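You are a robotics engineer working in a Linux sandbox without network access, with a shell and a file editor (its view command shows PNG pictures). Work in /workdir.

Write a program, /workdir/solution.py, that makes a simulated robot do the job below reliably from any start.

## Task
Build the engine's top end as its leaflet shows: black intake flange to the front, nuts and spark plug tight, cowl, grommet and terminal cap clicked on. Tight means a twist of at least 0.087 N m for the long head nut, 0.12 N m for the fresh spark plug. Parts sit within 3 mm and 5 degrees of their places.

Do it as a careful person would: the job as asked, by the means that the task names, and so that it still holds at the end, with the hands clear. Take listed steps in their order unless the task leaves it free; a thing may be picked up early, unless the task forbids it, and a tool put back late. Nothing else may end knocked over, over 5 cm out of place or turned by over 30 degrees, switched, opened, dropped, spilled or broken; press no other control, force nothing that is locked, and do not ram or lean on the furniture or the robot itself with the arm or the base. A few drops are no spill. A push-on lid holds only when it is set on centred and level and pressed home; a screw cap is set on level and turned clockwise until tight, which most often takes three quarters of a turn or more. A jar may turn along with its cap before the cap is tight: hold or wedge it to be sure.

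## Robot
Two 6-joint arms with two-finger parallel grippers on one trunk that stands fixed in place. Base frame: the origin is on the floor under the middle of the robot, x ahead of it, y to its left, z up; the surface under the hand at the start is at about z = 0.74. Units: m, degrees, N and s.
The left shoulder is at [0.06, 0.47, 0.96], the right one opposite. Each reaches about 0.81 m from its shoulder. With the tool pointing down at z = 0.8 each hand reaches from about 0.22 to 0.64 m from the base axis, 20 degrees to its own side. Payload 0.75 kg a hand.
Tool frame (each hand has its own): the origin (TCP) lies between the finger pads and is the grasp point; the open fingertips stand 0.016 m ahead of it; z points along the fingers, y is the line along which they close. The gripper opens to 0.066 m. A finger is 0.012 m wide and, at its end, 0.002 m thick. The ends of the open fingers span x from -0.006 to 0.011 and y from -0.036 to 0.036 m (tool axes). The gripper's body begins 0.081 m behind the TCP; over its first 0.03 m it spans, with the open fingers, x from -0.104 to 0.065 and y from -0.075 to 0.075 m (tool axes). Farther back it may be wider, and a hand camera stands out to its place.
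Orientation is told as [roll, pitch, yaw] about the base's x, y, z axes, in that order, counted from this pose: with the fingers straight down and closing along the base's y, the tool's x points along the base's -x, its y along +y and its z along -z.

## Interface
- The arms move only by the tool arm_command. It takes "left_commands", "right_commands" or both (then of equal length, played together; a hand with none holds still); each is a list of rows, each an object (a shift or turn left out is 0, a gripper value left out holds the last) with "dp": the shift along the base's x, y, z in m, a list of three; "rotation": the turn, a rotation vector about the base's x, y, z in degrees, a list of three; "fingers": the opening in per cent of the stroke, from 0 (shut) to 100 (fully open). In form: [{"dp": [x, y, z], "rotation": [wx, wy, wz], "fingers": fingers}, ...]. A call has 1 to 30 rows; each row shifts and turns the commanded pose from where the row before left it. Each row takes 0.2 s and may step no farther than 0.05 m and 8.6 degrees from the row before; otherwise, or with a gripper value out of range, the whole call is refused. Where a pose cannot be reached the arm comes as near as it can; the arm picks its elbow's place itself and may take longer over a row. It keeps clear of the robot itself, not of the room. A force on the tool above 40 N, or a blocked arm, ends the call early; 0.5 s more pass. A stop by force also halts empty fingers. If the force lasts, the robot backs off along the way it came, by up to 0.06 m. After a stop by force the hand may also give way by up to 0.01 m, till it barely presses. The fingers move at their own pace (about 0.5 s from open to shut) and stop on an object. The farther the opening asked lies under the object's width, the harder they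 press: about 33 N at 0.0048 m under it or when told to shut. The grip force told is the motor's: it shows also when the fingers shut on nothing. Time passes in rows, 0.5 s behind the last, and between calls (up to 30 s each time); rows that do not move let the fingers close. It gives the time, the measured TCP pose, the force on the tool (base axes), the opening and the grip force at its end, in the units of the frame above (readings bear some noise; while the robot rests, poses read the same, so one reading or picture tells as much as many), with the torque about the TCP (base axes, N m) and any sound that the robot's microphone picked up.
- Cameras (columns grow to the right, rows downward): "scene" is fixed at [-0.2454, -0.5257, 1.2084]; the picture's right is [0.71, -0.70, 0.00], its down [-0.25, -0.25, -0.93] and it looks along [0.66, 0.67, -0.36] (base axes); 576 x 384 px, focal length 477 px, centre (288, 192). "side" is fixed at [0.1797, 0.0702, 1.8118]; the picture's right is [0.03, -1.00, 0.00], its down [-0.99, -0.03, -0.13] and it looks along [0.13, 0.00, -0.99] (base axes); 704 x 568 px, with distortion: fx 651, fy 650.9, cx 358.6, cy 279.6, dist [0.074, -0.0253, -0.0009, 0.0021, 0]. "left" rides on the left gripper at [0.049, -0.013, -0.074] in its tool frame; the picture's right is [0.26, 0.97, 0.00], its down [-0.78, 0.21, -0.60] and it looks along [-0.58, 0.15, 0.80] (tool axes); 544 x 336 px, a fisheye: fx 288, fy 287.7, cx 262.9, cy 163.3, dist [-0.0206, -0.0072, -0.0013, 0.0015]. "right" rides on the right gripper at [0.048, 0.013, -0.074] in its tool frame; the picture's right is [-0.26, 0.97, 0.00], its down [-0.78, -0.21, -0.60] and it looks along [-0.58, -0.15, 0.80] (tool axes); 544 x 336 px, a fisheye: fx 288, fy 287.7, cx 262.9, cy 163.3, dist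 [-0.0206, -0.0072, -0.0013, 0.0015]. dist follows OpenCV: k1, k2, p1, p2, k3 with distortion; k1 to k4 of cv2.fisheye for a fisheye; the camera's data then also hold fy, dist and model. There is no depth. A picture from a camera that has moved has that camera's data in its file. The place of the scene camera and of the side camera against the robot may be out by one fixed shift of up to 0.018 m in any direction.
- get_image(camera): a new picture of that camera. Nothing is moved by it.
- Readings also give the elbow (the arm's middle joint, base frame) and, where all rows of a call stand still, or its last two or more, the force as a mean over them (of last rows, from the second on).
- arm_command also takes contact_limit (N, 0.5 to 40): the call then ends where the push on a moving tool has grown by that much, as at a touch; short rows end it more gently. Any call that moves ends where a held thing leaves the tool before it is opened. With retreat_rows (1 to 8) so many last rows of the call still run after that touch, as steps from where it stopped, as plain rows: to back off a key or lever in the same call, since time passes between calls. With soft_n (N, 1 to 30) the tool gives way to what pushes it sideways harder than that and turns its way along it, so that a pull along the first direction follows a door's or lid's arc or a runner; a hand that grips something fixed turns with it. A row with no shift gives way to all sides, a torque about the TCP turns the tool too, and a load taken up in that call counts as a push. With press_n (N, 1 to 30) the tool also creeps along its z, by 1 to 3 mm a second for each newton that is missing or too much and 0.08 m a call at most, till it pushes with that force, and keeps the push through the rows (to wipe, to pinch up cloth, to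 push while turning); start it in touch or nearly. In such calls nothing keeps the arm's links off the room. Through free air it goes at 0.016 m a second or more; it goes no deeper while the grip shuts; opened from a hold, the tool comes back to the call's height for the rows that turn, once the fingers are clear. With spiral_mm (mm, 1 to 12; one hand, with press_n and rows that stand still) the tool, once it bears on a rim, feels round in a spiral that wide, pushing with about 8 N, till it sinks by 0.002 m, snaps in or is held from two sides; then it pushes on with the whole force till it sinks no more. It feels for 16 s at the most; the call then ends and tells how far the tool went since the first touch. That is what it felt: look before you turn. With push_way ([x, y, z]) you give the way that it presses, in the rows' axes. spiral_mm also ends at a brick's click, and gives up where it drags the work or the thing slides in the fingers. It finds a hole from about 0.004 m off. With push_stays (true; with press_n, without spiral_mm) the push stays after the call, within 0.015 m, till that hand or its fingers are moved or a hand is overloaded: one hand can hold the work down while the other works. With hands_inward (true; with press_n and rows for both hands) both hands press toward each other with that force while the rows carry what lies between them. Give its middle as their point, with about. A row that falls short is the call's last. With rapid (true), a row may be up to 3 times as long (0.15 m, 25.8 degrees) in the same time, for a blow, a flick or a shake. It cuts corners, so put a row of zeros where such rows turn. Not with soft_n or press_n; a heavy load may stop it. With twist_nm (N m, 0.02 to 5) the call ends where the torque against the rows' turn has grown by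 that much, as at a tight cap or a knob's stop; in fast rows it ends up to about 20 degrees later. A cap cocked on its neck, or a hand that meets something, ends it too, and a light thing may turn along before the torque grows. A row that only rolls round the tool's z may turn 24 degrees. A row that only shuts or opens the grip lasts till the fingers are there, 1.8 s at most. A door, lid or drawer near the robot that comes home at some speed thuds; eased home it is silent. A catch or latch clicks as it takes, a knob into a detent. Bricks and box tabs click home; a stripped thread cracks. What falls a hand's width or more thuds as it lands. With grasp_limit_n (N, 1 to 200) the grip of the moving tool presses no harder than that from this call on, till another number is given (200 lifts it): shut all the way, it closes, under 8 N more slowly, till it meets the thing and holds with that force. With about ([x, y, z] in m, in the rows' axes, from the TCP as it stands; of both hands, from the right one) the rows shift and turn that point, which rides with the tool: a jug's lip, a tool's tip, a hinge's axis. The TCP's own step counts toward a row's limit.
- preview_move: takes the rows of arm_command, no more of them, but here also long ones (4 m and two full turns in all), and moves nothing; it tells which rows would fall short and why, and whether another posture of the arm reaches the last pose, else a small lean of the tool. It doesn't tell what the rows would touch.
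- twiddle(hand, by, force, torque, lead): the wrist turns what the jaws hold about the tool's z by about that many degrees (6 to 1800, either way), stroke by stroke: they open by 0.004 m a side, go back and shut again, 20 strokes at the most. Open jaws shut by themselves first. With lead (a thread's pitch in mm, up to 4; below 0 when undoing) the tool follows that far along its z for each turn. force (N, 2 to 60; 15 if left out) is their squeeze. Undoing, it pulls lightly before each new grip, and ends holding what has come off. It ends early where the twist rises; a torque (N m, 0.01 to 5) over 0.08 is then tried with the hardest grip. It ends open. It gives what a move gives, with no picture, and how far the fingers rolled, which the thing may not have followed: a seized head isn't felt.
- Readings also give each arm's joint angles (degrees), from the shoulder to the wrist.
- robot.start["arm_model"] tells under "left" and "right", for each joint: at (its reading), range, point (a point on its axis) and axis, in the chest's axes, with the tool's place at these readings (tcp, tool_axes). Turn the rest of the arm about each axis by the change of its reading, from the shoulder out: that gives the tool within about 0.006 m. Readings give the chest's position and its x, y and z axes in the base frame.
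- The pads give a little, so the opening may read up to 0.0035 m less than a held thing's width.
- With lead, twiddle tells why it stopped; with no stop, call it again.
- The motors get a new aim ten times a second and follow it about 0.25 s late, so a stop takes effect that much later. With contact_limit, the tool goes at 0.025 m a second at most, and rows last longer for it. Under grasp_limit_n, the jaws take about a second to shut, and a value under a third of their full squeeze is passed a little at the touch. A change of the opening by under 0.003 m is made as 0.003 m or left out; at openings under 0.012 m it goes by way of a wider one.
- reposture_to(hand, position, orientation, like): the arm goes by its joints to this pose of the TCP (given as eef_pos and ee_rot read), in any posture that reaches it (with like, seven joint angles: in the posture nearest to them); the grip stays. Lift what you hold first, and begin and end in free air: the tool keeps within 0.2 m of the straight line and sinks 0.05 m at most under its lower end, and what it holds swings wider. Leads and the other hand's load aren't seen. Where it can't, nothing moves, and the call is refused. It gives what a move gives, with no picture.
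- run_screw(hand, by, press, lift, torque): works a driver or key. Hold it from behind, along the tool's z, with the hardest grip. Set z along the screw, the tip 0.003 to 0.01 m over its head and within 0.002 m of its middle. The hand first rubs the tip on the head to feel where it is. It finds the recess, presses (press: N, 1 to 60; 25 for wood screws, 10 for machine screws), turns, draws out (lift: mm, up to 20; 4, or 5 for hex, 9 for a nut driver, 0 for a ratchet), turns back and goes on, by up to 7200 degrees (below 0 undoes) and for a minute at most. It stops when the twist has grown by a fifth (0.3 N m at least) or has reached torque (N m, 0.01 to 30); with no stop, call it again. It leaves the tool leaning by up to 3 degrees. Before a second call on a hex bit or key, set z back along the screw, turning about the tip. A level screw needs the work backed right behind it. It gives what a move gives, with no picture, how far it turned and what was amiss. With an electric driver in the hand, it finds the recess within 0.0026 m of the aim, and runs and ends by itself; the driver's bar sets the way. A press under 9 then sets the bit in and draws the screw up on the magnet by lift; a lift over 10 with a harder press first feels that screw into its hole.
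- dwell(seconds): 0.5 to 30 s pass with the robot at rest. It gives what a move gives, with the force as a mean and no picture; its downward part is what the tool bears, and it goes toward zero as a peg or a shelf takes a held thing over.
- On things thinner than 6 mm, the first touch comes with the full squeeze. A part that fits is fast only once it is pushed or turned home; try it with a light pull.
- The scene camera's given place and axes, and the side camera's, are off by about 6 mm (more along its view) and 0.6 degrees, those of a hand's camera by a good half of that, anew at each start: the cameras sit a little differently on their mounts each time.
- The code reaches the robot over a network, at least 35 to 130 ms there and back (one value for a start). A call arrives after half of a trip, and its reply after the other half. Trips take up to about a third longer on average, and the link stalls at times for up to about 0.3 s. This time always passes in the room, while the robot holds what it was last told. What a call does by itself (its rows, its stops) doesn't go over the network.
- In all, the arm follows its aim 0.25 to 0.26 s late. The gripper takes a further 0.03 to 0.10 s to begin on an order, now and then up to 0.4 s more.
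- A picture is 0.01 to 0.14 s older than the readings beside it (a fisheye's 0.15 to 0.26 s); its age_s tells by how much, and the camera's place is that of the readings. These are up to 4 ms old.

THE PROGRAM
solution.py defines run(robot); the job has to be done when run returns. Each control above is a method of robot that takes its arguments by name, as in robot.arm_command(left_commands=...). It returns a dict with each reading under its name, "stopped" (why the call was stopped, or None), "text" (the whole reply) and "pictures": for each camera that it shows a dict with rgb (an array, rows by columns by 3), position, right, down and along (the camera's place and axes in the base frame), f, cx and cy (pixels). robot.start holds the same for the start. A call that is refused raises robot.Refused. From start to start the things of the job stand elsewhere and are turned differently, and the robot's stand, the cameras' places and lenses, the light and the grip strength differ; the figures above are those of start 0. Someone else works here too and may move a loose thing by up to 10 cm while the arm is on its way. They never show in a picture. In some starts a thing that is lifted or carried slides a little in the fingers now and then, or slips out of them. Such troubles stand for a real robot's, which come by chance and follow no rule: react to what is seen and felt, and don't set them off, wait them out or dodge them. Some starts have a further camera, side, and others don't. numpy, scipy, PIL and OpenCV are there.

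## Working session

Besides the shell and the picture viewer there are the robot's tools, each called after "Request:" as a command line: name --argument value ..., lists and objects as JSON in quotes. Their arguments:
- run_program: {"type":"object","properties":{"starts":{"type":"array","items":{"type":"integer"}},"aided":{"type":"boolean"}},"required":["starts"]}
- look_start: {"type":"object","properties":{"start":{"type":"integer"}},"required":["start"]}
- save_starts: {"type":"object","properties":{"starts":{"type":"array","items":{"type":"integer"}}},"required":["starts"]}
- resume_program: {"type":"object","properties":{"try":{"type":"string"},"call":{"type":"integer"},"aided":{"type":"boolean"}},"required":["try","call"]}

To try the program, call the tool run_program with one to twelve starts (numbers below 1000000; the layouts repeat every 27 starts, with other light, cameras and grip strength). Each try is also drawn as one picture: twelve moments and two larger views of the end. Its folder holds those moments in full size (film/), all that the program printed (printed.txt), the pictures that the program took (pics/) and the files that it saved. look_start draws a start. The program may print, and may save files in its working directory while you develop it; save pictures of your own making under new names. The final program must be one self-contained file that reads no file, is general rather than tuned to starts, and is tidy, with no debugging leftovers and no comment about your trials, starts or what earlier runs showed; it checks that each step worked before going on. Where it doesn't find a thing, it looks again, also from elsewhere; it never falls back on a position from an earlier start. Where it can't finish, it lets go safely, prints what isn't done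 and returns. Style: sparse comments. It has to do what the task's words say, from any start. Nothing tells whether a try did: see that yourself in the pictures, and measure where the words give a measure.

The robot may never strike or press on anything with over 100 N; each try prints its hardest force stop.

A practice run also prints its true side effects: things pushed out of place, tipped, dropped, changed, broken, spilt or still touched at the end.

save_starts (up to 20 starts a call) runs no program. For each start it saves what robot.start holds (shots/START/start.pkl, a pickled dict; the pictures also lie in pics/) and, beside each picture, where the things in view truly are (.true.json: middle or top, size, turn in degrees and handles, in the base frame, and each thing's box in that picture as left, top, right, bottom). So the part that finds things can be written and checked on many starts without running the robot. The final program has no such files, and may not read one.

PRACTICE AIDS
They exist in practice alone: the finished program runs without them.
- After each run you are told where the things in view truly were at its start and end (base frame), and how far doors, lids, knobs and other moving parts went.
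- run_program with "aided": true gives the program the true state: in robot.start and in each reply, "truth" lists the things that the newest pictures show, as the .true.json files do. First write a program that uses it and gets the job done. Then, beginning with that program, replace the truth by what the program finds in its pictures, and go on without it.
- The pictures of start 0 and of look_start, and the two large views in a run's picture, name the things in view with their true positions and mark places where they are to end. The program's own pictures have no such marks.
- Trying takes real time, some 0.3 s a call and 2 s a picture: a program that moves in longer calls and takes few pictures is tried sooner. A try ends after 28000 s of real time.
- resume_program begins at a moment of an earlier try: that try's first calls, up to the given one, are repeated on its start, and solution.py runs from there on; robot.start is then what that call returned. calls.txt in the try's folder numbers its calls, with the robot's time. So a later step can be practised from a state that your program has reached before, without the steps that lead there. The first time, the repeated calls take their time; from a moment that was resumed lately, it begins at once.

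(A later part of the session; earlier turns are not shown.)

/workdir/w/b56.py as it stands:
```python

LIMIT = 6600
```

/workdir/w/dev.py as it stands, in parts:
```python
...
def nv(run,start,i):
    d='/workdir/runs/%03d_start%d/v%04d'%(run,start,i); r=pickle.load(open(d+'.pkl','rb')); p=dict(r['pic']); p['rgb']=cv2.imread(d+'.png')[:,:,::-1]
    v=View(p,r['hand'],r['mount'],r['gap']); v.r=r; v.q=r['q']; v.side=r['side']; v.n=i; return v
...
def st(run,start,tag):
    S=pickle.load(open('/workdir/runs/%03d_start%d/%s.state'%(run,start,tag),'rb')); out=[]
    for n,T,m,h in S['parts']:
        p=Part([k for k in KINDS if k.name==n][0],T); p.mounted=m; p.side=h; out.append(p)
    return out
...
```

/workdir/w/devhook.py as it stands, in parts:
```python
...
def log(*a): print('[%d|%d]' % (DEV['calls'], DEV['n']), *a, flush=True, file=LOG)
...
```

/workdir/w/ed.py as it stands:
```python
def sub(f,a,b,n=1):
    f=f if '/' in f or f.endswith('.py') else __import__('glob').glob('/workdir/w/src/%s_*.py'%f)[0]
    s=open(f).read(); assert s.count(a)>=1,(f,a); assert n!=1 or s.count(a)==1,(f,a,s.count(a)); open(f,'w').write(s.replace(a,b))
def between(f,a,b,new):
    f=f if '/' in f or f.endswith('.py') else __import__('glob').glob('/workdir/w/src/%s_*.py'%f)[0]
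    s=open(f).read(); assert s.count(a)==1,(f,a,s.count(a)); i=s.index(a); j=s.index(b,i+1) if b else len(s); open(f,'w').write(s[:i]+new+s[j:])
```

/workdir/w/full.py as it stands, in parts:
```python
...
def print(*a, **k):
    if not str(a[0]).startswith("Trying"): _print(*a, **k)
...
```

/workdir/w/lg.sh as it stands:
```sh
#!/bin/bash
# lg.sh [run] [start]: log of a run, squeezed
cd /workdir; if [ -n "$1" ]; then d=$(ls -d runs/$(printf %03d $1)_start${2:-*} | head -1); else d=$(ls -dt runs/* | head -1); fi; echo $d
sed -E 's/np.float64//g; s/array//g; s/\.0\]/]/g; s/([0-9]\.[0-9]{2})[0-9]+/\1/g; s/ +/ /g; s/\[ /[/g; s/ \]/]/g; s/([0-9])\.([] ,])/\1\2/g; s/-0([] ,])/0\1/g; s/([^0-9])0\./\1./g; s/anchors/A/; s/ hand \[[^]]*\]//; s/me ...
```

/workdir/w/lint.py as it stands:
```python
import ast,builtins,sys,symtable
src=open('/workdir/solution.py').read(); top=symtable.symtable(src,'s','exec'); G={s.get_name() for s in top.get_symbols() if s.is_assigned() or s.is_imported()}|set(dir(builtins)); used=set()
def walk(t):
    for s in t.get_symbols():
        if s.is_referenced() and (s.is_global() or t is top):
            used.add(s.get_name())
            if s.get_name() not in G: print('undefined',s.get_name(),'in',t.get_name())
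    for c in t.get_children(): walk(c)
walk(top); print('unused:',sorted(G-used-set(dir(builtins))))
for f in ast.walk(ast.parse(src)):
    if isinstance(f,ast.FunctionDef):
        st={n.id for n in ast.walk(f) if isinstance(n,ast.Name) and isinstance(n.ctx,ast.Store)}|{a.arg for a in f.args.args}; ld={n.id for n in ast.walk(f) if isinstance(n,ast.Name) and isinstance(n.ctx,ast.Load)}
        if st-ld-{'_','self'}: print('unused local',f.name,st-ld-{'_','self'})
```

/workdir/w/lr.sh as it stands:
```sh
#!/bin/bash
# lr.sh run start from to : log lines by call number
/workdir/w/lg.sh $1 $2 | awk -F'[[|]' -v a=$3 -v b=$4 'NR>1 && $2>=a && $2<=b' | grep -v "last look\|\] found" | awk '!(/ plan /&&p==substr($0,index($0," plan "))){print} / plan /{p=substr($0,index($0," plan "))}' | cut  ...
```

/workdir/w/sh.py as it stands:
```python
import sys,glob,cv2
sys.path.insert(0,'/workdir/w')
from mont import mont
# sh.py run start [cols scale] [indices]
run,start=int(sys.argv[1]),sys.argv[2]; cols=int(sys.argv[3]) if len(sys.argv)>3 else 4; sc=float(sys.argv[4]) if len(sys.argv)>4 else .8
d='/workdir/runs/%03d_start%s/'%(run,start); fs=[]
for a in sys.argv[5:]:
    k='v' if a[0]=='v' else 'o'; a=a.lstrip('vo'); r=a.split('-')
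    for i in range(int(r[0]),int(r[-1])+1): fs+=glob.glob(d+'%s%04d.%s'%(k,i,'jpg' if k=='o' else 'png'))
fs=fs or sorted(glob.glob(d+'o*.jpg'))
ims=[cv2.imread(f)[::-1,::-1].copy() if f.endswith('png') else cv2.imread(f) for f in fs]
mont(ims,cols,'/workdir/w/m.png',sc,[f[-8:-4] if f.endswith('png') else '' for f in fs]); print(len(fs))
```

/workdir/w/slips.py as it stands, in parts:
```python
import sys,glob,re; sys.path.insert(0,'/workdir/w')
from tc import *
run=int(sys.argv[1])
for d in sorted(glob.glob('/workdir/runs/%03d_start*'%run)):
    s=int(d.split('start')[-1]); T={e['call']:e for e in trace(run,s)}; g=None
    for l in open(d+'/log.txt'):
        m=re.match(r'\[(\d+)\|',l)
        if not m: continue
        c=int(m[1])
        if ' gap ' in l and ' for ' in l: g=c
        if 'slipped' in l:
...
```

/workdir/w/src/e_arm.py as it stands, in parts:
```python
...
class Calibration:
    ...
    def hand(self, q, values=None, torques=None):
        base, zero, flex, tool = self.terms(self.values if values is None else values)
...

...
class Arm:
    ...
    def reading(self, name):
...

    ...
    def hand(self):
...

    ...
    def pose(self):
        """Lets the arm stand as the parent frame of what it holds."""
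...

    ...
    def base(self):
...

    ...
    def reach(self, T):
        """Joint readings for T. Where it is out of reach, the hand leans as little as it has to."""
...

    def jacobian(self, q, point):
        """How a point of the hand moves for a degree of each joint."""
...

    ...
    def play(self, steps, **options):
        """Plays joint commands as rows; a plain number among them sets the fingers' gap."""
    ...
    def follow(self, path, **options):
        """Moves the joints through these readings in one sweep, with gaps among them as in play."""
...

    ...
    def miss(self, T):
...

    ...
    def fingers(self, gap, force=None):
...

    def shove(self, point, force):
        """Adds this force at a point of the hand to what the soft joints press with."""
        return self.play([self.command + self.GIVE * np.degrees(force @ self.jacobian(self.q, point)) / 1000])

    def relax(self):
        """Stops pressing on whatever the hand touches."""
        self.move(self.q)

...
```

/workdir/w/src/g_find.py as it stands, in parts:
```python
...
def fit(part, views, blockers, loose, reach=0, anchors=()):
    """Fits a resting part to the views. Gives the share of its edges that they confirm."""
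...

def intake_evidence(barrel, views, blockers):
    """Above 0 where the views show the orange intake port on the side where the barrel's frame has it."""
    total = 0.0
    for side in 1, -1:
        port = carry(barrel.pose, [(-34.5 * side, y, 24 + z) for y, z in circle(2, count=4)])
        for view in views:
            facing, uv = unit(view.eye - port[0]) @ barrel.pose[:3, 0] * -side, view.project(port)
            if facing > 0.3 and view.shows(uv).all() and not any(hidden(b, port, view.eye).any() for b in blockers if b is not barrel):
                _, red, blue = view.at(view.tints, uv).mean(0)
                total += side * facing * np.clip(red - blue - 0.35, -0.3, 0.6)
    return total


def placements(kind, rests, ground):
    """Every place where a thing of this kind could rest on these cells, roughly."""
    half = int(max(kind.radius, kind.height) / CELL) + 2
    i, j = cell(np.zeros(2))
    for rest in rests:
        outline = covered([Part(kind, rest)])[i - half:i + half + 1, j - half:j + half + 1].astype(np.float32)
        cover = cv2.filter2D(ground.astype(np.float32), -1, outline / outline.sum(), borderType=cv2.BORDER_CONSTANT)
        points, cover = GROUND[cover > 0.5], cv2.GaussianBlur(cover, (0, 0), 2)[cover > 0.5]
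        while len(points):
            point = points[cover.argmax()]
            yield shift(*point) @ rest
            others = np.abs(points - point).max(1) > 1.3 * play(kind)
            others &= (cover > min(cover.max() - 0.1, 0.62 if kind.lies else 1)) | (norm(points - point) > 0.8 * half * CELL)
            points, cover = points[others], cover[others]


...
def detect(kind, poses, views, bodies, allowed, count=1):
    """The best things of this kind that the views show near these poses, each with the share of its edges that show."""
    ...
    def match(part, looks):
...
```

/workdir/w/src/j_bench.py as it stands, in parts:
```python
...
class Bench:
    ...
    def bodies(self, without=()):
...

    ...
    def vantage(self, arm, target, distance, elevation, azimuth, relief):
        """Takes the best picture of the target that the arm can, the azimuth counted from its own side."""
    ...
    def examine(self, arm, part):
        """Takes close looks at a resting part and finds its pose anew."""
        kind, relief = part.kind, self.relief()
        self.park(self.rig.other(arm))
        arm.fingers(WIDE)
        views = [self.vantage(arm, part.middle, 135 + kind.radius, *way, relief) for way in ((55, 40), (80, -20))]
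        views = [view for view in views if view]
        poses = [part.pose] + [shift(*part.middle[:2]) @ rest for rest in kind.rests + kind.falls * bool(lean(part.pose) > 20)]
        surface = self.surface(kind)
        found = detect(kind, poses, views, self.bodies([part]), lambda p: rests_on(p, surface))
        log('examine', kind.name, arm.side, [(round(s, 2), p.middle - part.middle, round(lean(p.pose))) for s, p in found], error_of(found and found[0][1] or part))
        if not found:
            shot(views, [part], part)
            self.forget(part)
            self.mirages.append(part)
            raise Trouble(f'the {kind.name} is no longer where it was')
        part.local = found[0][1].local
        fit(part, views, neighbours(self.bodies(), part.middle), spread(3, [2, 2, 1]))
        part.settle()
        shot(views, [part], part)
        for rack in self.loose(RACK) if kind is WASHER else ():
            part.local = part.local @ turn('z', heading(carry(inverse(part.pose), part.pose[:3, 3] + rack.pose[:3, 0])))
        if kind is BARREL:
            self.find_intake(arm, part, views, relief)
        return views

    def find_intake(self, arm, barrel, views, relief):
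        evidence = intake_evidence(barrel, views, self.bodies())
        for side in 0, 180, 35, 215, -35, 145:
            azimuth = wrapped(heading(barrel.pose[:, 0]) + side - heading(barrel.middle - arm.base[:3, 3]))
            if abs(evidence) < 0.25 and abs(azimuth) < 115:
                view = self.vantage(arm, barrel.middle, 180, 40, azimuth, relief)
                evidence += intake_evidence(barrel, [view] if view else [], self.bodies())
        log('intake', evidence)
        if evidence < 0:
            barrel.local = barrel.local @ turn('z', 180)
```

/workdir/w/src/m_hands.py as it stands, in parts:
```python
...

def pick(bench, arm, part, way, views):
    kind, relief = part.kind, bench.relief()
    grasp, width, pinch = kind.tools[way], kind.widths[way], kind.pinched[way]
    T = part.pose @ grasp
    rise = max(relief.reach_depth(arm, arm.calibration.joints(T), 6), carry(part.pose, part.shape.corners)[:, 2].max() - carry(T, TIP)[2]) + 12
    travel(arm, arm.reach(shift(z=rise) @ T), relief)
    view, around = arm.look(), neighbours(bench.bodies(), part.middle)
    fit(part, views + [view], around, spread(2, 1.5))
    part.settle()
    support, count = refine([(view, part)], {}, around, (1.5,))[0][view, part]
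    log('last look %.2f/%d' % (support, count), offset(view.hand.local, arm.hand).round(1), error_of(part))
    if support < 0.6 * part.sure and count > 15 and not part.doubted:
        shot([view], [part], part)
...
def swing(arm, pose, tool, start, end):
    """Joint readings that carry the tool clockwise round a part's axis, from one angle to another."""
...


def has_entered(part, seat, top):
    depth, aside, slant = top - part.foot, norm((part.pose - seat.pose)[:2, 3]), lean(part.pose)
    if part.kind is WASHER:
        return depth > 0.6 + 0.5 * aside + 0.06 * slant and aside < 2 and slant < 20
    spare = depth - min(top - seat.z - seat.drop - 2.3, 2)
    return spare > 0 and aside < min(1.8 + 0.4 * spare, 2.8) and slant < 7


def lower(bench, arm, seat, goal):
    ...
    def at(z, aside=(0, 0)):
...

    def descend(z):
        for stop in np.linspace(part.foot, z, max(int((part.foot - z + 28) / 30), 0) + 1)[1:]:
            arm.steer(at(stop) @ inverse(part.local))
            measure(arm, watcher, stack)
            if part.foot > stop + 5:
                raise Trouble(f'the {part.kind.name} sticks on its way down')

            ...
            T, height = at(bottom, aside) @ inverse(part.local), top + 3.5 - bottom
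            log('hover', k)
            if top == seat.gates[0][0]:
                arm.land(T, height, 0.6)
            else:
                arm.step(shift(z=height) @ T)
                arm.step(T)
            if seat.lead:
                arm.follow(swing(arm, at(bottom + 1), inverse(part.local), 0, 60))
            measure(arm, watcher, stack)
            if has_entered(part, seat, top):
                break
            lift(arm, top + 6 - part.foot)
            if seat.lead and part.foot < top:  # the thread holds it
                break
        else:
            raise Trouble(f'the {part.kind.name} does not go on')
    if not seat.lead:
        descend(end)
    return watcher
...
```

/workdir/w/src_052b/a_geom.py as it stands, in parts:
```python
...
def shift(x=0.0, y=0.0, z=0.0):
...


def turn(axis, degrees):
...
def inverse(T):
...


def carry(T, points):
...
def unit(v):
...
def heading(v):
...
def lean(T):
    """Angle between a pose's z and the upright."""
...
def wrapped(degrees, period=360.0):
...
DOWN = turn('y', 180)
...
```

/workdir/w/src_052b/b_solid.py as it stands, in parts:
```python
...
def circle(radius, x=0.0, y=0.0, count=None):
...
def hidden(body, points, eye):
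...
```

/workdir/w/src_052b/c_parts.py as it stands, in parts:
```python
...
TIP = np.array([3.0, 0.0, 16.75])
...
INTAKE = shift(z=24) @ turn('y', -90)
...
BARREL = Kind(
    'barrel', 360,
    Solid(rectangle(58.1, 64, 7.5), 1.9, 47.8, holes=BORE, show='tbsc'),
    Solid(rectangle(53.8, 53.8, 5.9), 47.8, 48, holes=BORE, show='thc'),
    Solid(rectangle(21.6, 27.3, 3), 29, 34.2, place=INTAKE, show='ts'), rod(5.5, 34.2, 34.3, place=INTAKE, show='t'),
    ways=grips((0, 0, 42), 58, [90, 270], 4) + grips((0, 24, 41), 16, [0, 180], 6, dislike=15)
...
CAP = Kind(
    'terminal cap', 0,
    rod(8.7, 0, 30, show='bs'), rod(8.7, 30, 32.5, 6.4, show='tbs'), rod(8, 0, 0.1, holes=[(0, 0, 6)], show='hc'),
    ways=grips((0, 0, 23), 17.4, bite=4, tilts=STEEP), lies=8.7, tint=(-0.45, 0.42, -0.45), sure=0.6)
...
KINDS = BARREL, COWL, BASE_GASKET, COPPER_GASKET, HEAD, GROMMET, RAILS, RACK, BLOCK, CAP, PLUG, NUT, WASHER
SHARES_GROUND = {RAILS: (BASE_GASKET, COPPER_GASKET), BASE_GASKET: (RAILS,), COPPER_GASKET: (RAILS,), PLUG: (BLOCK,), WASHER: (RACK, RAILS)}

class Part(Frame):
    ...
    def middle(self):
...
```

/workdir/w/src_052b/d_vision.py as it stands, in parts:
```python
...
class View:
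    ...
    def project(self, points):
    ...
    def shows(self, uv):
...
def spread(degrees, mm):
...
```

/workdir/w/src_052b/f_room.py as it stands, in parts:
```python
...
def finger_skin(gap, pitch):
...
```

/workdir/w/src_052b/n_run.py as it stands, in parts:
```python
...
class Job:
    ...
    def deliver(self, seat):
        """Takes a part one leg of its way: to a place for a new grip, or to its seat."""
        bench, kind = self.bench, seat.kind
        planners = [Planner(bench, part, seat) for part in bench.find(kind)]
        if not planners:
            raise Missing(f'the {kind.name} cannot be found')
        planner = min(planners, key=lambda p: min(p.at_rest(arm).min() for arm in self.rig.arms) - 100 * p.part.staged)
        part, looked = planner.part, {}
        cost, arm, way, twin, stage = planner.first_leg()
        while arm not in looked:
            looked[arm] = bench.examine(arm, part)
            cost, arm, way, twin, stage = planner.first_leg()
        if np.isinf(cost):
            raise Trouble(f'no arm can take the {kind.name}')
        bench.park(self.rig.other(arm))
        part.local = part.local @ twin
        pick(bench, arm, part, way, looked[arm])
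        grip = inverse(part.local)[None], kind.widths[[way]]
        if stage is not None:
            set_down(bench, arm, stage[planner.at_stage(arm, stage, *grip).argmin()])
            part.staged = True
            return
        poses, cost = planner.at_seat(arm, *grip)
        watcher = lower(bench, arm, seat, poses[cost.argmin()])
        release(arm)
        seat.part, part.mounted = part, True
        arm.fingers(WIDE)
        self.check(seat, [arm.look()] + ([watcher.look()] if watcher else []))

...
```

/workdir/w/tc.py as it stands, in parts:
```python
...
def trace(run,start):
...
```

```bash
cd /workdir; cat > w/a7.py <<'E'
exec(open('w/dev.py').read())
from tc import trace
for s,cs in (287,(1393,1402,1607,1639)),(291,(1067,1076)),(279,(1367,1411,1412)):
    T={e['call']:e for e in trace(56,s)}
    for c in cs:
        e=T[c]; P=carry(e['hand'],finger_skin(round(e['gap']),2)); print(s,c,'lowest',P[P[:,2].argmin()],'tip',carry(e['hand'],TIP),'axes z',e['hand'][2,:3],'F',e['force'])
E
OMP_NUM_THREADS=1 python w/a7.py; python w/sh.py 56 285 5 0.75 264-267 269 279; cp w/m.png w/m1.png; w/lr.sh 56 272 1880 1950 190;  python w/sh.py 56 272 4 0.8 262-269
```

```text
287 1393 lowest [-13.4 -97.9   0.8] tip [  -5.4 -102.9    8.7] axes z [ 0.5  0.5 -0.7] F [-4.8 -4.2  6.8]
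287 1402 lowest [-13.7 -97.8   0.7] tip [  -5.7 -102.9    8.6] axes z [ 0.5  0.5 -0.7] F [-5.6 -5.1  5.3]
287 1607 lowest [ -32.8 -190.4    0.9] tip [ -25.3 -179.9   11.9] axes z [ 0.5 -0.5 -0.7] F [-5.5 -4.4  7.2]
287 1639 lowest [ -24.  -193.2    1.2] tip [ -24.9 -178.5    9.6] axes z [ 0.   0.5 -0.9] F [-6.6 -3.8  5.6]
291 1067 lowest [-193.8 -190.1    0.6] tip [-194.8 -200.3    9. ] axes z [-0.6  0.5 -0.7] F [-2.5 -3.8 10.7]
291 1076 lowest [-194.2 -190.8    0.7] tip [-195.1 -200.8    9.1] axes z [-0.6  0.5 -0.7] F [-3.2 -5.2  8.4]
279 1367 lowest [-196.7 -198.7    0. ] tip [-204.1 -205.3    7.3] axes z [ 0.4  0.5 -0.8] F [-1.8 -2.2 10.9]
279 1411 lowest [-198.2 -198.6    0.1] tip [-205.4 -205.3    7.3] axes z [ 0.4  0.5 -0.8] F [-3.1 -2.7 10.4]
279 1412 lowest [-201.5 -199.7    1.4] tip [-205.4 -205.4    6.9] axes z [ 0.4  0.5 -0.8] F [-1.9 -2.2  8.9]
6
[1885|261] approach [.8 -1.1 -.2 -.8 -.8 -.4]
[1892|261] land 1 [.5 .1 .4] [1.8 -.5 2.8] q2 51 lively 5.3 F [-6 -4 1]
[1892|261] press [1.8 -.5 1.8] [-6 -4 1] 1
[1893|261] press [1.5 -1.1 1.3] [1 1 11] 1
[1894|261] press [.9 -1.5 1.1] [6 5 17] 1
[1895|261] SOUND {} ['heard: snap']
[1895|261] press [1.5 -1.2 .3] [6 5 19] 2
[1896|261] press [1.5 -1.2 .3] [4 4 22] 2
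[1900|261] doubt .00 [.1 -.3 0] 0
[1914|263] check grommet .84 [.1 -.1 .1] lean .4 yaw 42 TRUE[-1 -1 181] err[.6 -.1 .6] tilt 0
[1914|263] === deliver 15 terminal cap t=3016 real 5757
[1914|263] plan terminal cap right cost 116 direct 116 pick 106 way 36 w 17.4 end 0 tilt 78 
[1923|265] examine terminal cap right [((.74), ([-1.27, -.93, 1.63]), 87)] TRUE[120 -183 9] err[-1.1 -1.6 1.1] tilt 90
[1923|265] plan terminal cap right cost 39 direct 39 pick 29 way 36 w 17.4 end 0 tilt 78 
[1935|266] land 1 [.3 -.1 .7] [.1 .8 .8] q2 54 lively 5.6 F [-4 0 1]
[1936|266] gap 16.9 for 17.4 force 33.3 miss [.6 -.1 0]
[1942|266] watch [200 30 -31 0] 54
[1947|268] M .60/72 .53/58 A .53 .85 grip [.2 -5.3 -.6 -2 -.4 2.3] at [1.1 1 215.8] lean 5.2 gap 16.6 F [-3 -2 0] TRUE[1 1 231] err[0 -1.5 1] tilt 176
7
```

View /workdir/w/m1.png

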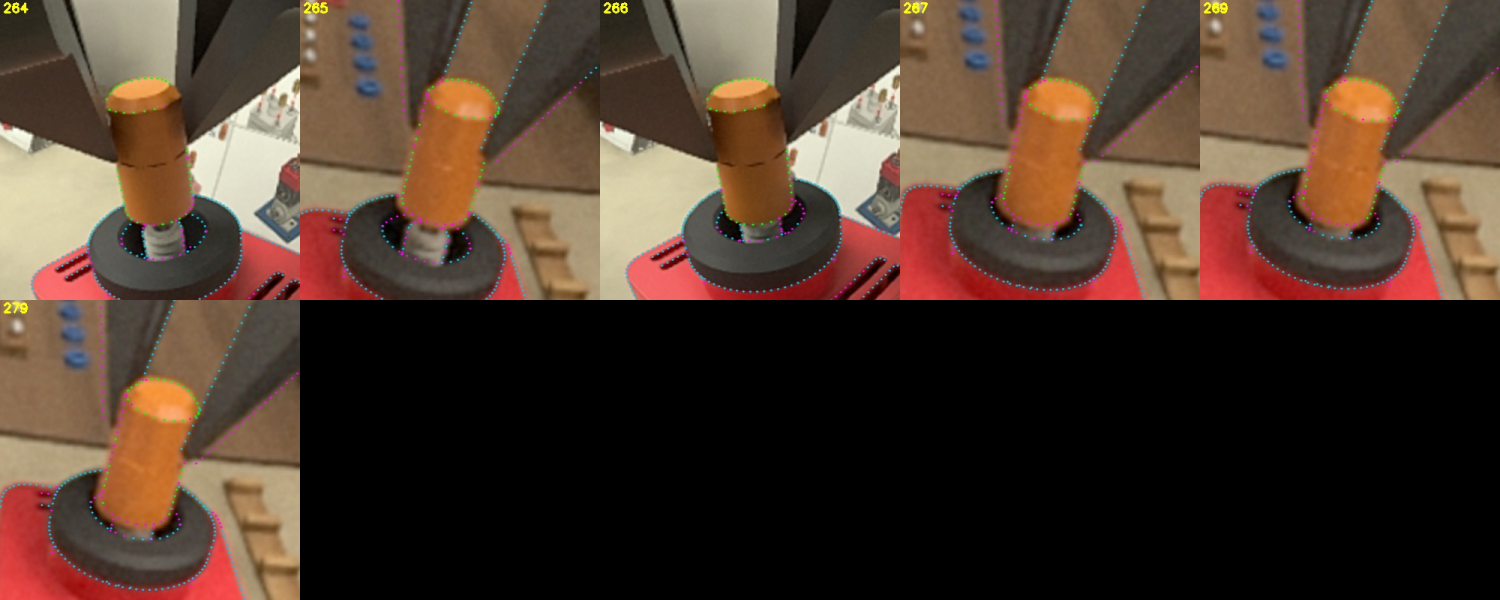

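View /workdir/w/m.png

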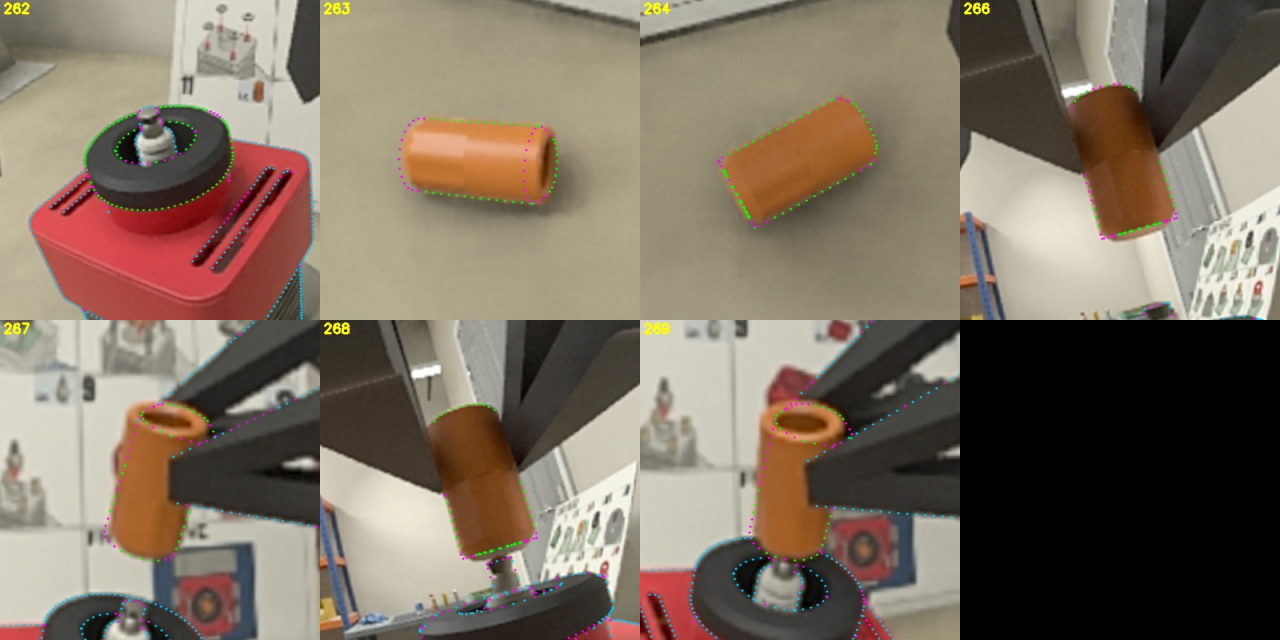

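```bash
cd /workdir; f() { w/lr.sh 56 $1 $2 $3 220 | grep -v "hover\|examine" | sed -E 's/ q2 [0-9]+ lively [.0-9]+//; s/ gap [.0-9]+ F \[[^]]*\]//; s/^\[([0-9]+)\|([0-9]+)\]/\1|\2/; s/land [0-9] \[[^]]*\]/land/'; }; w/lg.sh 56 278 | grep "check head"; f 278 1800 1905 | head -26; echo; f 279 1700 1860 | head -34; echo;  f 295 340 440 | tail -20
```

```text
[460|106] check head .80 [-.6 .2 .4] lean .1 yaw -180 TRUE[-1 0 147] err[.4 .1 -.6] tilt 0
1802|246 M .79/209 .73/246 A .74 .82 grip [0 1.1 -.1 .6 .1 -.5] at [-1.4 2 146.3] lean .6 TRUE[-1 3 168] err[-.3 -.8 -.2] yaw 1 tilt 1
1808|246 land [.4 2.6 5.1] F [-4 -6 2]
1811|248 M .77/202 .77/247 A .62 .81 grip [0 1 0 .5 0 -.4] at [-1.1 2.2 146.2] lean .9 TRUE[-1 3 168] err[-.1 -.5 -.3] yaw 1 tilt 0
1815|248 land [-.1 2.7 5.6] F [-4 -6 2]
1818|250 M .75/200 .82/246 A .74 .82 grip [.1 1.1 0 .7 0 -.5] at [-1.4 1.7 146.5] lean .8 TRUE[-1 3 168] err[-.3 -1 0] yaw 1 tilt 0
1822|250 land [.5 2.7 5.7] F [-4 -6 2]
1825|252 M .78/199 .79/244 A .65 .81 grip [0 1.3 -.2 .7 -.1 -.7] at [-.8 2.6 146.5] lean 1.0 TRUE[0 4 168] err[-.6 -1.1 0] yaw 1 tilt 0
1829|252 land [-.1 2.1 5.5] F [-4 -5 3]
1832|254 M .77/198 .79/246 A .63 .82 grip [0 1.3 0 .6 0 -.6] at [-1.9 1.7 146.6] lean 1.1 TRUE[-1 3 169] err[-.6 -1 -.9] yaw 1 tilt 0
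1836|254 land [-.3 1.7 5.4] F [-4 -3 5]
1839|256 M .74/194 .78/245 A .56 .80 grip [-.1 1.3 0 .7 0 -.6] at [-1 1.3 146.6] lean .7 TRUE[-1 3 169] err[.2 -1.5 -.9] yaw 1 tilt 0
1845|256 land [.2 2.6 5.6] F [-3 -4 2]
1848|258 M .70/196 .72/244 A .71 .84 grip [-.2 -.2 .2 .3 .2 .1] at [-1.2 3.6 146.6] lean .6 TRUE[-1 4 168] err[-.4 -.6 .1] tilt 0
1854|258 land [-.4 -.2 -.3] F [-3 -4 0]
1857|260 M .76/191 .81/240 A .28 .84 grip [.3 1.4 -.1 .3 -.2 -.6] at [-1.8 -.9 140.9] lean 1.7 TRUE[-1 1 163] err[-.5 -1.3 -.6] tilt 1
1861|262 M .74/193 .72/241 A .35 .87 grip [0 1.3 0 .6 .1 -.4] at [-1 -.1 137.8] lean .9 TRUE[-1 1 160] err[.2 -.9 -.7] tilt 1
1869|264 check cowl .82 [-.4 -.9 1.3] lean 1.0 yaw 1 TRUE[-1 0 159] err[0 -.4 0] tilt 0
1869|264 best tool left 10 yaw 315 tilt 18
1876|265 approach [0 .3 -.4 0 -1 -1.3]
1883|265 land [-.8 -1.3 2.1] F [-5 5 0]
1883|265 press [-.7 -1.3 1.1] [-5 5 0] 0
1884|265 press [-1 -.7 .6] [4 -4 13] 0
1885|265 press [-.9 -.7 .5] [-1 1 14] 0
1886|265 SOUND {} ['heard: snap']
1886|265 press [-1.3 -.4 -.3] [4 -5 19] 1
1887|265 press [-.7 -.8 -.7] [1 0 22] 1

1702|236 strokes 30 .0 18.1 18.1 18.1 18.1 18.1 18.1 18.1 18.1 18.1 18.1 18.1 18.1 18.1 18.1 18.3 18.1 18.1 18.1 18.1 18.1 18.1 18.1 18.1 18.1 20.6 18.5 20.4 18.3 20.2
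1705|236 doubt .00 [0 0 0] 0
1719|238 check spark plug .61 [-.1 -.1 -.3] lean .4 yaw 76 TRUE[1 0 175] err[-.3 -.4 .1] tilt 0
1719|238 === deliver 13 cowl t=2808 real 4341
1719|238 plan cowl right cost 6 direct 6 pick 6 way 76 w 37.6 end 0 tilt 18 
1728|240 plan cowl right cost 7 direct 7 pick 6 way 76 w 37.6 end 0 tilt 18 
1740|241 land [0 -.2 0] F [-3 -1 1]
1741|241 gap 35.9 for 37.6 force 28.8 miss [.4 -.2 -.2]
1745|241 watch [200 20 -97 0] 46
1750|243 M .74/256 .69/123 A .42 .64 grip [-.1 .1 -.2 -.4 -.2 .2] at [.2 .7 214] lean .2 TRUE[0 0 235] err[.3 .8 .5] tilt 0
1755|245 M .72/258 .65/257 A .59 .62 grip [.3 -.6 0 -.1 0 .3] at [.4 -1.5 183.2] lean .5 TRUE[0 -1 204] err[.2 -.5 .7] yaw 1 tilt 0
1760|247 M .71/256 .58/260 A .74 .68 grip [-.2 .2 .2 0 .1 -.1] at [.5 -.9 153.7] lean .2 TRUE[1 -1 176] err[-.5 .2 -.8] yaw 1 tilt 1
1765|247 land [1.9 -.5 4.9] F [-5 -4 3]
1768|249 M .75/253 .59/255 A .74 .82 grip [.4 .4 0 .3 -.2 -.3] at [2.3 -1.3 146.2] lean .4 TRUE[3 -1 168] err[-.7 -.2 -.3] yaw 1 tilt 1
1772|249 land [1.4 -.1 4.8] F [-6 -5 2]
1775|251 M .73/252 .65/255 A .75 .80 grip [0 .7 0 .5 0 -.2] at [2 -.4 145.9] lean .3 TRUE[2 0 168] err[.1 -.4 -.6] tilt 1
1779|251 land [1.3 -.3 5] F [-6 -4 4]
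1782|253 M .72/250 .57/255 A .70 .82 grip [0 .5 0 .3 0 -.1] at [1.8 -1.5 146] lean .1 TRUE[2 -1 168] err[-.2 -.5 -.5] yaw 1 tilt 0
1786|253 land [1.9 -.4 4.7] F [-6 -6 3]
1789|255 M .71/247 .75/254 A .71 .83 grip [0 .8 -.1 .5 0 -.2] at [2.3 -.9 145.7] lean .6 TRUE[3 0 168] err[-.5 -.8 -.8] yaw 1 tilt 1
1793|255 land [1.9 -.4 4.8] F [-4 -4 2]
1796|257 M .68/246 .73/255 A .64 .83 grip [-.1 .8 0 .5 0 -.2] at [1.9 -1.3 145.8] lean .6 TRUE[2 0 168] err[.1 -1.1 -.7] yaw 1 tilt 1
1800|257 land [2.8 .2 6.5] F [-5 -5 4]
1803|259 M .68/245 .64/252 A .75 .85 grip [-.2 1.4 0 .9 .1 -.3] at [3.6 -1.1 147.1] lean .6 TRUE[4 0 169] err[-.2 -1 -.4] yaw 1 tilt 1
1807|259 land [1.9 .8 5.4] F [-5 -5 4]
1810|261 M .67/242 .74/254 A .58 .84 grip [.1 .5 .1 .3 0 -.2] at [2.4 1.1 146.3] lean .4 TRUE[3 1 168] err[-.8 0 -.2] yaw 1 tilt 0
1814|261 land [2.6 .7 5] F [-5 -4 2]
1817|263 M .70/234 .72/254 A .69 .82 grip [0 .7 .1 .5 .1 -.3] at [2.3 -1.2 145.9] lean .3 TRUE[3 -1 168] err[-.7 -.1 -.6] yaw 1 tilt 1
1818|263 TROUBLE the cowl does not go on
1826|263 land [.3 .7 .2] F [-2 -3 2]
1826|263 set down [0 .1 0 .3 .7 -.8] F [-2 -3 2]
1830|263 === deliver 13 cowl t=2924 real 4696
1830|263 plan cowl right cost 6 direct 6 pick 6 way 76 w 37.6 end 0 tilt 18 
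1853|266 land [.1 -.1 -.1] F [-2 -3 1]

340|72 watch [240 30 94 0] 40
345|74 M .84/381 .41/460 A .00 .77 grip [.2 0 .4 .4 0 0] at [-2.1 3.1 170.1] lean .9 TRUE[-5 1 192] err[.1 1.9 2.1] tilt 0
349|76 M .83/380 .31/461 A .00 .73 grip [0 0 .1 0 0 -.1] at [-.9 .9 161.4] lean .9 TRUE[-3 -1 183] err[-.5 1.7 2.4] tilt 0
358|76 land [-.1 .5 -2.3] F [8 -7 -2]
361|78 M .83/373 .39/463 A .00 .74 grip [-.2 1.5 -.1 1.1 .1 -1.2] at [-.2 2.8 146.9] lean 2.1 TRUE[-3 -1 168] err[-.2 2.9 2.9] tilt 1
366|78 land [.8 -1.3 12.7] F [5 -3 5]
369|80 M .79/369 .35/461 A .00 .70 grip [.3 .8 -.2 .6 -.2 -.6] at [.4 .1 161.8] lean .1 TRUE[-2 -3 182] err[-.6 3 3.8] tilt 1
377|80 land [1.3 -1.7 13.7] F [5 -3 5]
380|82 M .80/362 .34/461 A .00 .77 grip [-.1 .6 -.2 .4 0 -.7] at [1.2 -1.8 162.3] lean .7 TRUE[-2 -5 182] err[-.1 3.4 4.3] yaw 1 tilt 2
390|82 land [1.4 -1.8 13.8] F [4 -3 6]
393|84 M .81/357 .35/461 A .00 .76 grip [-.3 2.2 -.2 1.6 .1 -.8] at [2 0 161.7] lean 1.4 TRUE[-1 -3 182] err[-.3 2.4 3.7] tilt 1
397|84 land [1.2 -2.8 13.5] F [5 -4 7]
400|86 M .80/352 .35/460 A .00 .78 grip [-.3 2.8 -.1 1.9 .1 -1] at [.7 -1.1 162] lean 1.9 TRUE[-2 -4 182] err[-.7 2.1 3.9] tilt 1
410|86 land [1.8 -2.9 13.8] F [2 -2 8]
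413|88 M .63/347 .35/460 A .00 .76 grip [-.5 1.5 -.1 1.6 .1 -.7] at [2.9 -1.6 162] lean 1.0 TRUE[0 -4 181] err[-.4 2.1 5] tilt 1
423|88 land [.2 -3.7 14.1] F [4 -2 5]
426|90 M .60/339 .33/460 A .00 .78 grip [-.1 1.9 -.1 1.3 .1 -.9] at [.4 -1.6 162.2] lean .9 TRUE[-3 -4 181] err[.2 2.1 5.2] tilt 1
436|90 land [.5 -3.8 14.1] F [4 -2 7]
439|92 M .59/338 .34/460 A .00 .78 grip [-.3 2 0 1.2 0 -.9] at [-.1 -3.1 162.4] lean 1.2 TRUE[-3 -6 181] err[-.3 2.4 5.4] tilt 0
440|92 TROUBLE the barrel does not go on
```

```bash
cd /workdir; cat > w/a8.py <<'E'
exec(open('w/dev.py').read())
import re
ims=[]
for run in 49,50,51,56:
  for d in sorted(glob.glob('runs/%03d_start*'%run)):
    s=int(d.split('start')[-1]); c=None
    for l in open(d+'/log.txt'):
        m=re.match(r'\[(\d+)\|(\d+)\]',l)
        if '=== deliver' in l: c=m[1]
        if 'examine terminal cap' in l and c and '[]' not in l:
            n=int(m[2]); V=[nv(run,s,n-2),nv(run,s,n-1)]
            P=[p for p in st(run,s,'c'+c) if p.kind is CAP]
            if not P: continue
            p=P[0]; f=detect(CAP,[p.pose]+[shift(*p.middle[:2])@r for r in CAP.rests],V,[],lambda p:True)
            if not f: continue
            p=f[0][1]; out=''
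            for k in 0,1:
                q=Part(CAP,p.local); H=[v.hand.local for v in V]; sup=fit(q,V,[],spread(3,[2,2,1])); out+=' | %.2f'%sup
                for v in V:
                    pts=carry(q.pose,np.c_[circle(2,count=4),np.zeros(4)]); fac=-unit(v.eye-pts[0])@q.pose[:3,2]
                    if fac>.15: out+=' f%.2f %s'%(fac,v.at(v.tints,v.project(pts)).mean(0).round(1))
                for v,h in zip(V,H): v.hand.local=h
                p.local=p.local@shift(z=CAP.height)@turn('x',180)
            print(run,s,n,'lean %.0f'%lean(p.pose),out)
            if lean(p.pose)<20 and s==285: break
E
OMP_NUM_THREADS=1 python w/a8.py
```

```text
51 231 175 lean 1  | 0.89 | 0.58 f0.76 [-0.2  0.5 -0.4] f0.92 [-0.4  0.5 -0.6]
51 231 186 lean 1  | 0.92 | 0.50 f0.62 [-0.2  0.5 -0.6] f0.83 [-0.1  0.5 -0.5]
56 272 265 lean 87  | 0.71 | 0.72 f0.27 [-1.3  0.6 -0.7]
56 273 265 lean 90  | 0.81 f0.58 [-1.4  0.7 -1. ] f0.36 [-1.2  0.6 -0.5] | 0.53
56 273 269 lean 91  | 0.96 | 0.61 f0.36 [-0.8  0.5 -0.6]
56 275 265 lean 91  | 0.84 | 0.65 f0.41 [-0.8  0.6 -0.6]
56 277 301 lean 0  | 0.83 | 0.47 f0.67 [-0.2  0.5 -0.7] f0.81 [-0.5  0.5 -0.6]
56 278 283 lean 1  | 0.81 | 0.41 f0.61 [-0.2  0.4 -0.5] f0.82 [-0.5  0.5 -0.5]
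56 279 319 lean 91  | 0.70 f0.62 [-2.   0.7 -1. ] f0.35 [-1.3  0.6 -0.7] | 0.55
56 279 323 lean 90  | 0.82 f0.31 [-1.2  0.6 -0.7] | 0.75
56 281 263 lean 1  | 0.88 | 0.45 f0.59 [-0.2  0.5 -0.6] f0.68 [-0.4  0.5 -0.6]
56 281 265 lean 1  | 0.82 | 0.42 f0.62 [-0.2  0.5 -0.5] f0.81 [-0.4  0.5 -0.6]
56 285 261 lean 1  | 0.90 | 0.60 f0.77 [-0.1  0.4 -0.4] f0.92 [-0.3  0.5 -0.7]
56 287 321 lean 90  | 0.78 | 0.65 f0.31 [-0.5  0.5 -0.5] f0.56 [-0.7  0.6 -0.7]
56 291 263 lean 1  | 0.88 | 0.51 f0.77 [-0.2  0.4 -0.4] f0.98 [-0.3  0.5 -0.6]
56 291 286 lean 1  | 0.91 | 0.47 f0.59 [-0.3  0.5 -0.8] f0.73 [-0.6  0.6 -0.6]
56 294 295 lean 90  | 0.69 | 0.67 f0.38 [-0.7  0.5 -0.6]
56 295 303 lean 1  | 0.87 | 0.47 f0.63 [-0.2  0.4 -0.6] f0.83 [-0.2  0.5 -0.6]
```

```bash
cd /workdir; for r in 56 52; do python w/slips.py $r; done | head -24; for a in "279 354 400" "279 1857 1900" "279 2032 2075" "291 700 745" "294 579 650" "294 485 530" "295 1440 1490" "278 1545 1600" "275 360 380"; do echo "== $a"; w/lr.sh 56 $a 170 | grep -v "land\|hover\|STOP" | head -7; done
```

```text
279 354 copper +2 rep 0 [-137  188   10] -> [-137  187   25] gap 53.6->42.0 (right han
279 1857 cowl +3 arm 26 [-172   57   61] -> [-121   59  127] gap 35.9->0.0 in row 5 (
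279 2032 grommet +1 rep 0 [ 90 -95   7] -> [ 90 -95   7] gap 37.8->37.8 (right han
291 700 nut +3 arm 30 [ -93 -181   36] -> [ -69 -109  112] gap 9.0->0.0 in row 15 
294 579 washer +3 arm 20 [-152 -259   35] -> [-149 -242   36] gap 13.3->10.8 in row 4 (
249 811 washer +3 arm 20 [-154 -273   35] -> [-152 -287   36] gap 12.7->10.9 in row 17 
257 1160 spark +3 rep 0 [ -25 -150   45] -> [ -24 -149   70] gap 21.6->4.0 
260 313 barrel +4 arm 30 [ 84 178  67] -> [ -3 117  96] gap 57.5->0.0 in row 8 (
264 1091 nut +26 rep 0 [ 19 -25 164] -> [ 31   2 186] gap 9.0->0.0 (right han
267 365 copper +4 arm 21 [-132  179   43] -> [-18  60 176] gap 53.4->33.0 in row 13 
267 414 copper +1 rep 0 [-41  91   2] -> [-43  93   4] gap 53.7->52.2 (left hand
267 460 copper +1 rep 0 [-42  91   2] -> [-44  93   4] gap 53.7->52.2 (left hand
267 506 copper +1 rep 0 [-43  91   3] -> [-44  93   5] gap 53.7->52.5 (left hand
267 548 copper +1 rep 0 [-43  91   3] -> [-43  92   5] gap 53.4->51.3 (left hand
267 594 copper +1 rep 0 [-43  92   3] -> [-43  92   7] gap 53.7->52.5 (left hand
267 843 washer +27 arm 30 [-20 -19 156] -> [-19 -20 169] gap 7.2->0.0 in row 1 (
267 961 washer +30 rep 0 [-22 -22 154] -> [-22 -23 165] gap 6.9->0.0 (left hand
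== 279 354 400
[354|79] TROUBLE the copper gasket slipped from the fingers
[358|79] === deliver 2 copper gasket t=449 real 674
[377|83] plan copper gasket right cost 27 direct 27 pick 24 way 38 w 54 end 1 tilt 42 
[388|85] examine copper gasket right [((.89), ([.11, -.29, -.12]), 0)] TRUE[-136 183 16] err[0 .2 -.5] tilt 0
[399|86] gap 53.6 for 54 force 5.3 miss [.3 2.3 .6]
== 279 1857 1900
[1857|266] TROUBLE the cowl slipped from the fingers
[1861|266] === deliver 13 cowl t=2961 real 4724
[1883|270] plan cowl right cost 6 direct 6 pick 6 way 76 w 37.6 end 0 tilt 18 
[1892|272] examine cowl right [((.82), ([-.05, .32, .11]), 0)] TRUE[-151 47 21] err[-.2 -.1 0] tilt 0
== 279 2032 2075
[2032|299] TROUBLE the grommet slipped from the fingers
[2036|299] === deliver 14 grommet t=3163 real 5107
[2053|303] plan grommet right cost 8 direct 8 pick 8 way 13 w 41.8 end 0 tilt 18 
[2062|305] examine grommet right [((.88), ([-.2 , .48, -.11]), 0)] TRUE[89 -96 7] err[.2 .1 -.5] tilt 0
[2062|305] plan grommet right cost 7 direct 7 pick 7 way 13 w 41.8 end 0 tilt 18 
[2073|306] gap 37.8 for 41.8 force 1.9 miss [1 -.2 .6]
== 291 700 745
[700|151] SOUND {} ['heard: thud']
[700|151] TROUBLE the nut slipped from the fingers
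[704|151] === deliver 8 nut t=875 real 1278
[704|151] plan nut right cost 19 direct 19 pick 17 way 29 w 10 end 1 tilt 36 
[713|153] examine nut right [((.82), ([-.46, -.5 , .66]), 1)] TRUE[39 -131 8] err[-.4 -.3 .4] yaw 2 tilt 0
[713|153] plan nut right cost 15 direct 15 pick 13 way 29 w 10 end 1 tilt 36 
[724|154] gap 9.0 for 10 force 33.1 miss [-.6 .3 -.1]
== 294 579 650
[579|123] TROUBLE the washer slipped from the fingers
[583|123] === deliver 5 washer t=802 real 1172
[583|123] plan washer right cost 50 direct 50 pick 50 way 59 w 14 end 0 tilt 42 
[592|125] examine washer right [((.68), ([-.16, .99, 1.42]), 47)] TRUE[-150 -212 11] err[-.8 -.2 .8] tilt 46
[592|125] plan washer right cost 84 direct 84 pick 84 way 38 w 14 end 0 tilt 42 
[608|126] gap 12.3 for 14 force 9.6 miss [2.2 .5 1.1]
[614|126] watch [200 40 -101 0] 62
== 294 485 530
[487|107] === deliver 4 washer t=643 real 967
[487|107] plan washer left cost 49 direct 49 pick 47 way 10 w 14 end 2 tilt 0 
[498|109] examine washer left [] TRUE[-161 -159 16] err[35.2 81.7 -15.2] tilt 0
[498|109] TROUBLE the washer is no longer where it was
[498|109] === deliver 4 washer t=662 real 986
[498|109] plan washer left cost 13 direct 13 pick 10 way 12 w 14 end 2 tilt 12 
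[507|111] examine washer left [((.9), ([-.14, 0 , -.21]), 2)] TRUE[-161 -159 16] err[-.9 -.3 -.2] tilt 0
== 295 1440 1490
[1445|226] check nut .87 [.1 -.1 .1] lean .3 yaw -28 TRUE[-20 20 156] err[.1 -.1 .1] tilt 0
[1445|226] === deliver 11 nut t=2184 real 3090
[1445|226] plan nut right cost 15 direct 15 pick 13 way 29 w 10 end 1 tilt 36 
[1454|228] examine nut right [] TRUE[-83 -244 8] err[-34.3 57.3 .1] yaw 9 tilt 0
[1454|228] TROUBLE the nut is no longer where it was
[1454|228] === deliver 11 nut t=2196 real 3100
[1480|234] examine nut right [((.8), ([-.57, -.14, .25]), 1)] TRUE[-83 -244 8] err[-.6 -.6 .2] tilt 0
== 278 1545 1600
[1545|216] strokes 40 .0 9.5 9.5 9.5 9.6 9.5 9.6 9.5 9.5 9.6 9.5 9.5 9.6 9.5 9.6 9.6 9.5 9.5 9.5 9.5 9.6 9.5 9.5 9.5 9.6 9.5 9.5 9.5 9.5 9.5 9.5 9.6 9.5 9.5 9.6 10.3 10.3
[1547|216] doubt .00 [0 0 0] 0
[1559|218] check nut .84 [.2 -.3 .2] lean .9 yaw -30 TRUE[20 -20 156] err[.1 -.2 .2] tilt 180
[1559|218] === deliver 12 spark plug t=2529 real 4061
[1559|218] plan spark plug right cost 202 direct 202 pick 151 way 58 w 10.6 end 1 tilt 72 
[1568|220] examine spark plug right [((.73), ([-.42, -.44, .05]), 90)] TRUE[-50 -131 9] err[.1 -.9 .1] tilt 90
[1568|220] plan spark plug right cost 208 direct 208 pick 157 way 58 w 10.6 end 1 tilt 72 
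== 275 360 380
[361|81] gap 53.6 for 54 force 5.6 miss [-.3 -1.2 -.3]
[366|81] watch [240 30 79 -40] 40
[371|83] M .83/185 .80/206 A .68 .72 grip [.1 -.3 -.1 0 .1 .1] at [.9 -.5 171.8] lean .4 gap 53.6 F [5 -5 1] TRUE[1 0 172] err[-.1 -.5 .3] tilt 0
[375|85] M .83/185 .78/206 A .70 .73 grip [-.1 0 0 0 0 .1] at [.8 -.7 171.9] lean .5 gap 53.6 F [5 -5 0] TRUE[1 0 172] err[-.2 -.7 .4] tilt 0
[375|85] TROUBLE the copper gasket sticks on its way down
```

```bash
cd /workdir; grep -c "def feel" w/src/e_arm.py; cat > w/e4.py <<'E'
from ed import *
sub('m','def pick(bench, arm, part, way, views):','def pick(bench, arm, part, way, twin, views):')
sub('m','''    T = part.pose @ grasp
    rise =''','''    T = part.pose @ twin @ grasp
    rise =''')
sub('m','''    T = part.pose @ grasp
    arm.fingers(width + (5.5''','''    part.local = part.local @ twin
    T = part.pose @ grasp
    if kind.lies:
        T = shift(z=np.clip(0.5 - carry(T, finger_skin(round(width) + 8, 4))[:, 2].min(), 0, 2.5)) @ T
    arm.fingers(width + (5.5''')
sub('n','''        part.local = part.local @ twin
        pick(bench, arm, part, way, looked[arm])''','''        pick(bench, arm, part, way, twin, looked[arm])''')
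sub('m',"aside < min(1.8 + 0.4 * spare, 2.8) and","aside < min(1.8 + 0.4 * spare, 2.8 if part.kind.radius < 15 else 5) and")
sub('m',"part.foot > stop + 5","part.foot > stop + 8")
sub('m','''                arm.follow(swing(arm, at(bottom + 1), inverse(part.local), 0, 60))
''','''                arm.follow(swing(arm, at(bottom + 1), inverse(part.local), 0, 60))
            elif part.kind.squeeze > 20:
                arm.feel(T)
''')
between('e','    def shove(','    def relax','''    def strain(self, point, force):
        """What the command has to lead the soft joints by to press with this force at a point of the hand."""
        return self.GIVE * np.degrees(force @ self.jacobian(self.q, point)) / 1000

    def shove(self, point, force):
        return self.play([self.command + self.strain(point, force)])

    def feel(self, T):
        """Where the held part rests on a rim above T, rubs it round on that rim till it drops."""
        for radius in 0.8, 1.5, 2.2, 1.1, 2.8:
            height, press = self.miss(T)[2], self.strain(self.point, [0, 0, -6])
            if height < 2.8:
                break
            self.follow([self.reach(shift(x, y, height) @ T) + press for x, y in circle(radius, count=9)])
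            log('feel', radius, self.miss(T).round(1), 'F', self.reading('force').round())

''')
between('g','def intake_evidence','def placements','''def mark_evidence(part, views, blockers):
    """Above 0 where the views show a part's mark on the side where its frame has it."""
    place, reverse, weights, level = MARKS[part.kind]
    total = 0.0
    for side, T in (1, part.pose @ place), (-1, part.pose @ reverse @ place):
        spot = carry(T, [(x, y, 0) for x, y in circle(2, count=4)])
        for view in views:
            facing, uv = unit(view.eye - T[:3, 3]) @ T[:3, 2], view.project(spot)
            if facing > 0.3 and view.shows(uv).all() and not any(hidden(b, spot, view.eye).any() for b in blockers if b is not part):
                total += side * facing * np.clip(view.at(view.tints, uv).mean(0) @ weights - level, -0.3, 0.6)
    return total


''')
sub('c','''SHARES_GROUND =''','''# What tells a part from its reverse: the barrel's orange port and the cap's dark mouth.
MARKS = {BARREL: (INTAKE @ shift(z=34.5), turn('z', 180), (0, 1, -1), 0.35), CAP: (DOWN, shift(z=CAP.height) @ DOWN, (-1, 0, 0), 1.02)}
SHARES_GROUND =''')
sub('j','''        part.local = found[0][1].local
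''','''        part.local = found[0][1].local
        if kind in MARKS:
            self.find_mark(arm, part, views, relief)
''')
between('j','''        if kind is BARREL:
            self.find_intake''',None,'''        return views

    def find_mark(self, arm, part, views, relief):
        place, reverse = MARKS[part.kind][:2]
        evidence = mark_evidence(part, views, self.bodies())
        for side in 0, 180, 35, 215, -35, 145:
            azimuth = wrapped(heading((part.pose @ place)[:, 2]) + side - heading(part.middle - arm.base[:3, 3]))
            if abs(evidence) < 0.25 and abs(azimuth) < 115:
                view = self.vantage(arm, part.middle, 140 + part.kind.radius, 40, azimuth, relief)
                evidence += mark_evidence(part, [view] if view else [], self.bodies())
        log('mark', evidence)
        if evidence < 0:
            part.local = part.local @ reverse
''')
E
cd w && python e4.py && cd .. && w/build.sh w/full.py w/b56.py && python w/lint.py; sed -n 1,58p w/src/a_geom.py | grep -n "def circle" ; grep -n -A6 "def circle" w/src/*.py; w/lr.sh 52 260 305 420 150 | head; ls runs/052_start260/v*.png | wc -l
```

```text
0
unused: ['TRACE', 'run', 'shots', 'true_of']
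unused local shot {'P', 'ims'}
w/src/b_solid.py:5:def circle(radius, x=0.0, y=0.0, count=None):
w/src/b_solid.py-6-    count = count or int(np.clip(4 * round(radius * 0.5 + 2), 12, 40))
w/src/b_solid.py-7-    a = np.arange(count) * 2 * np.pi / count
w/src/b_solid.py-8-    return np.c_[x + radius * np.cos(a), y + radius * np.sin(a)]
w/src/b_solid.py-9-
w/src/b_solid.py-10-
w/src/b_solid.py-11-def polygon(across_flats, count):
[308|65] at grasp [.3 -.8 .3] F [0 0 2]
[309|65] gap 57.5 for 58 force 32.9 miss [.6 .3 -1.3]
[313|65] STOP arm_command stopped in row 8 (left hand): the held thing left the tool; the commanded pose is now the Md one []
[313|65] TROUBLE the barrel slipped from the fingers
[317|65] === deliver 1 barrel t=392 real 620
124
```

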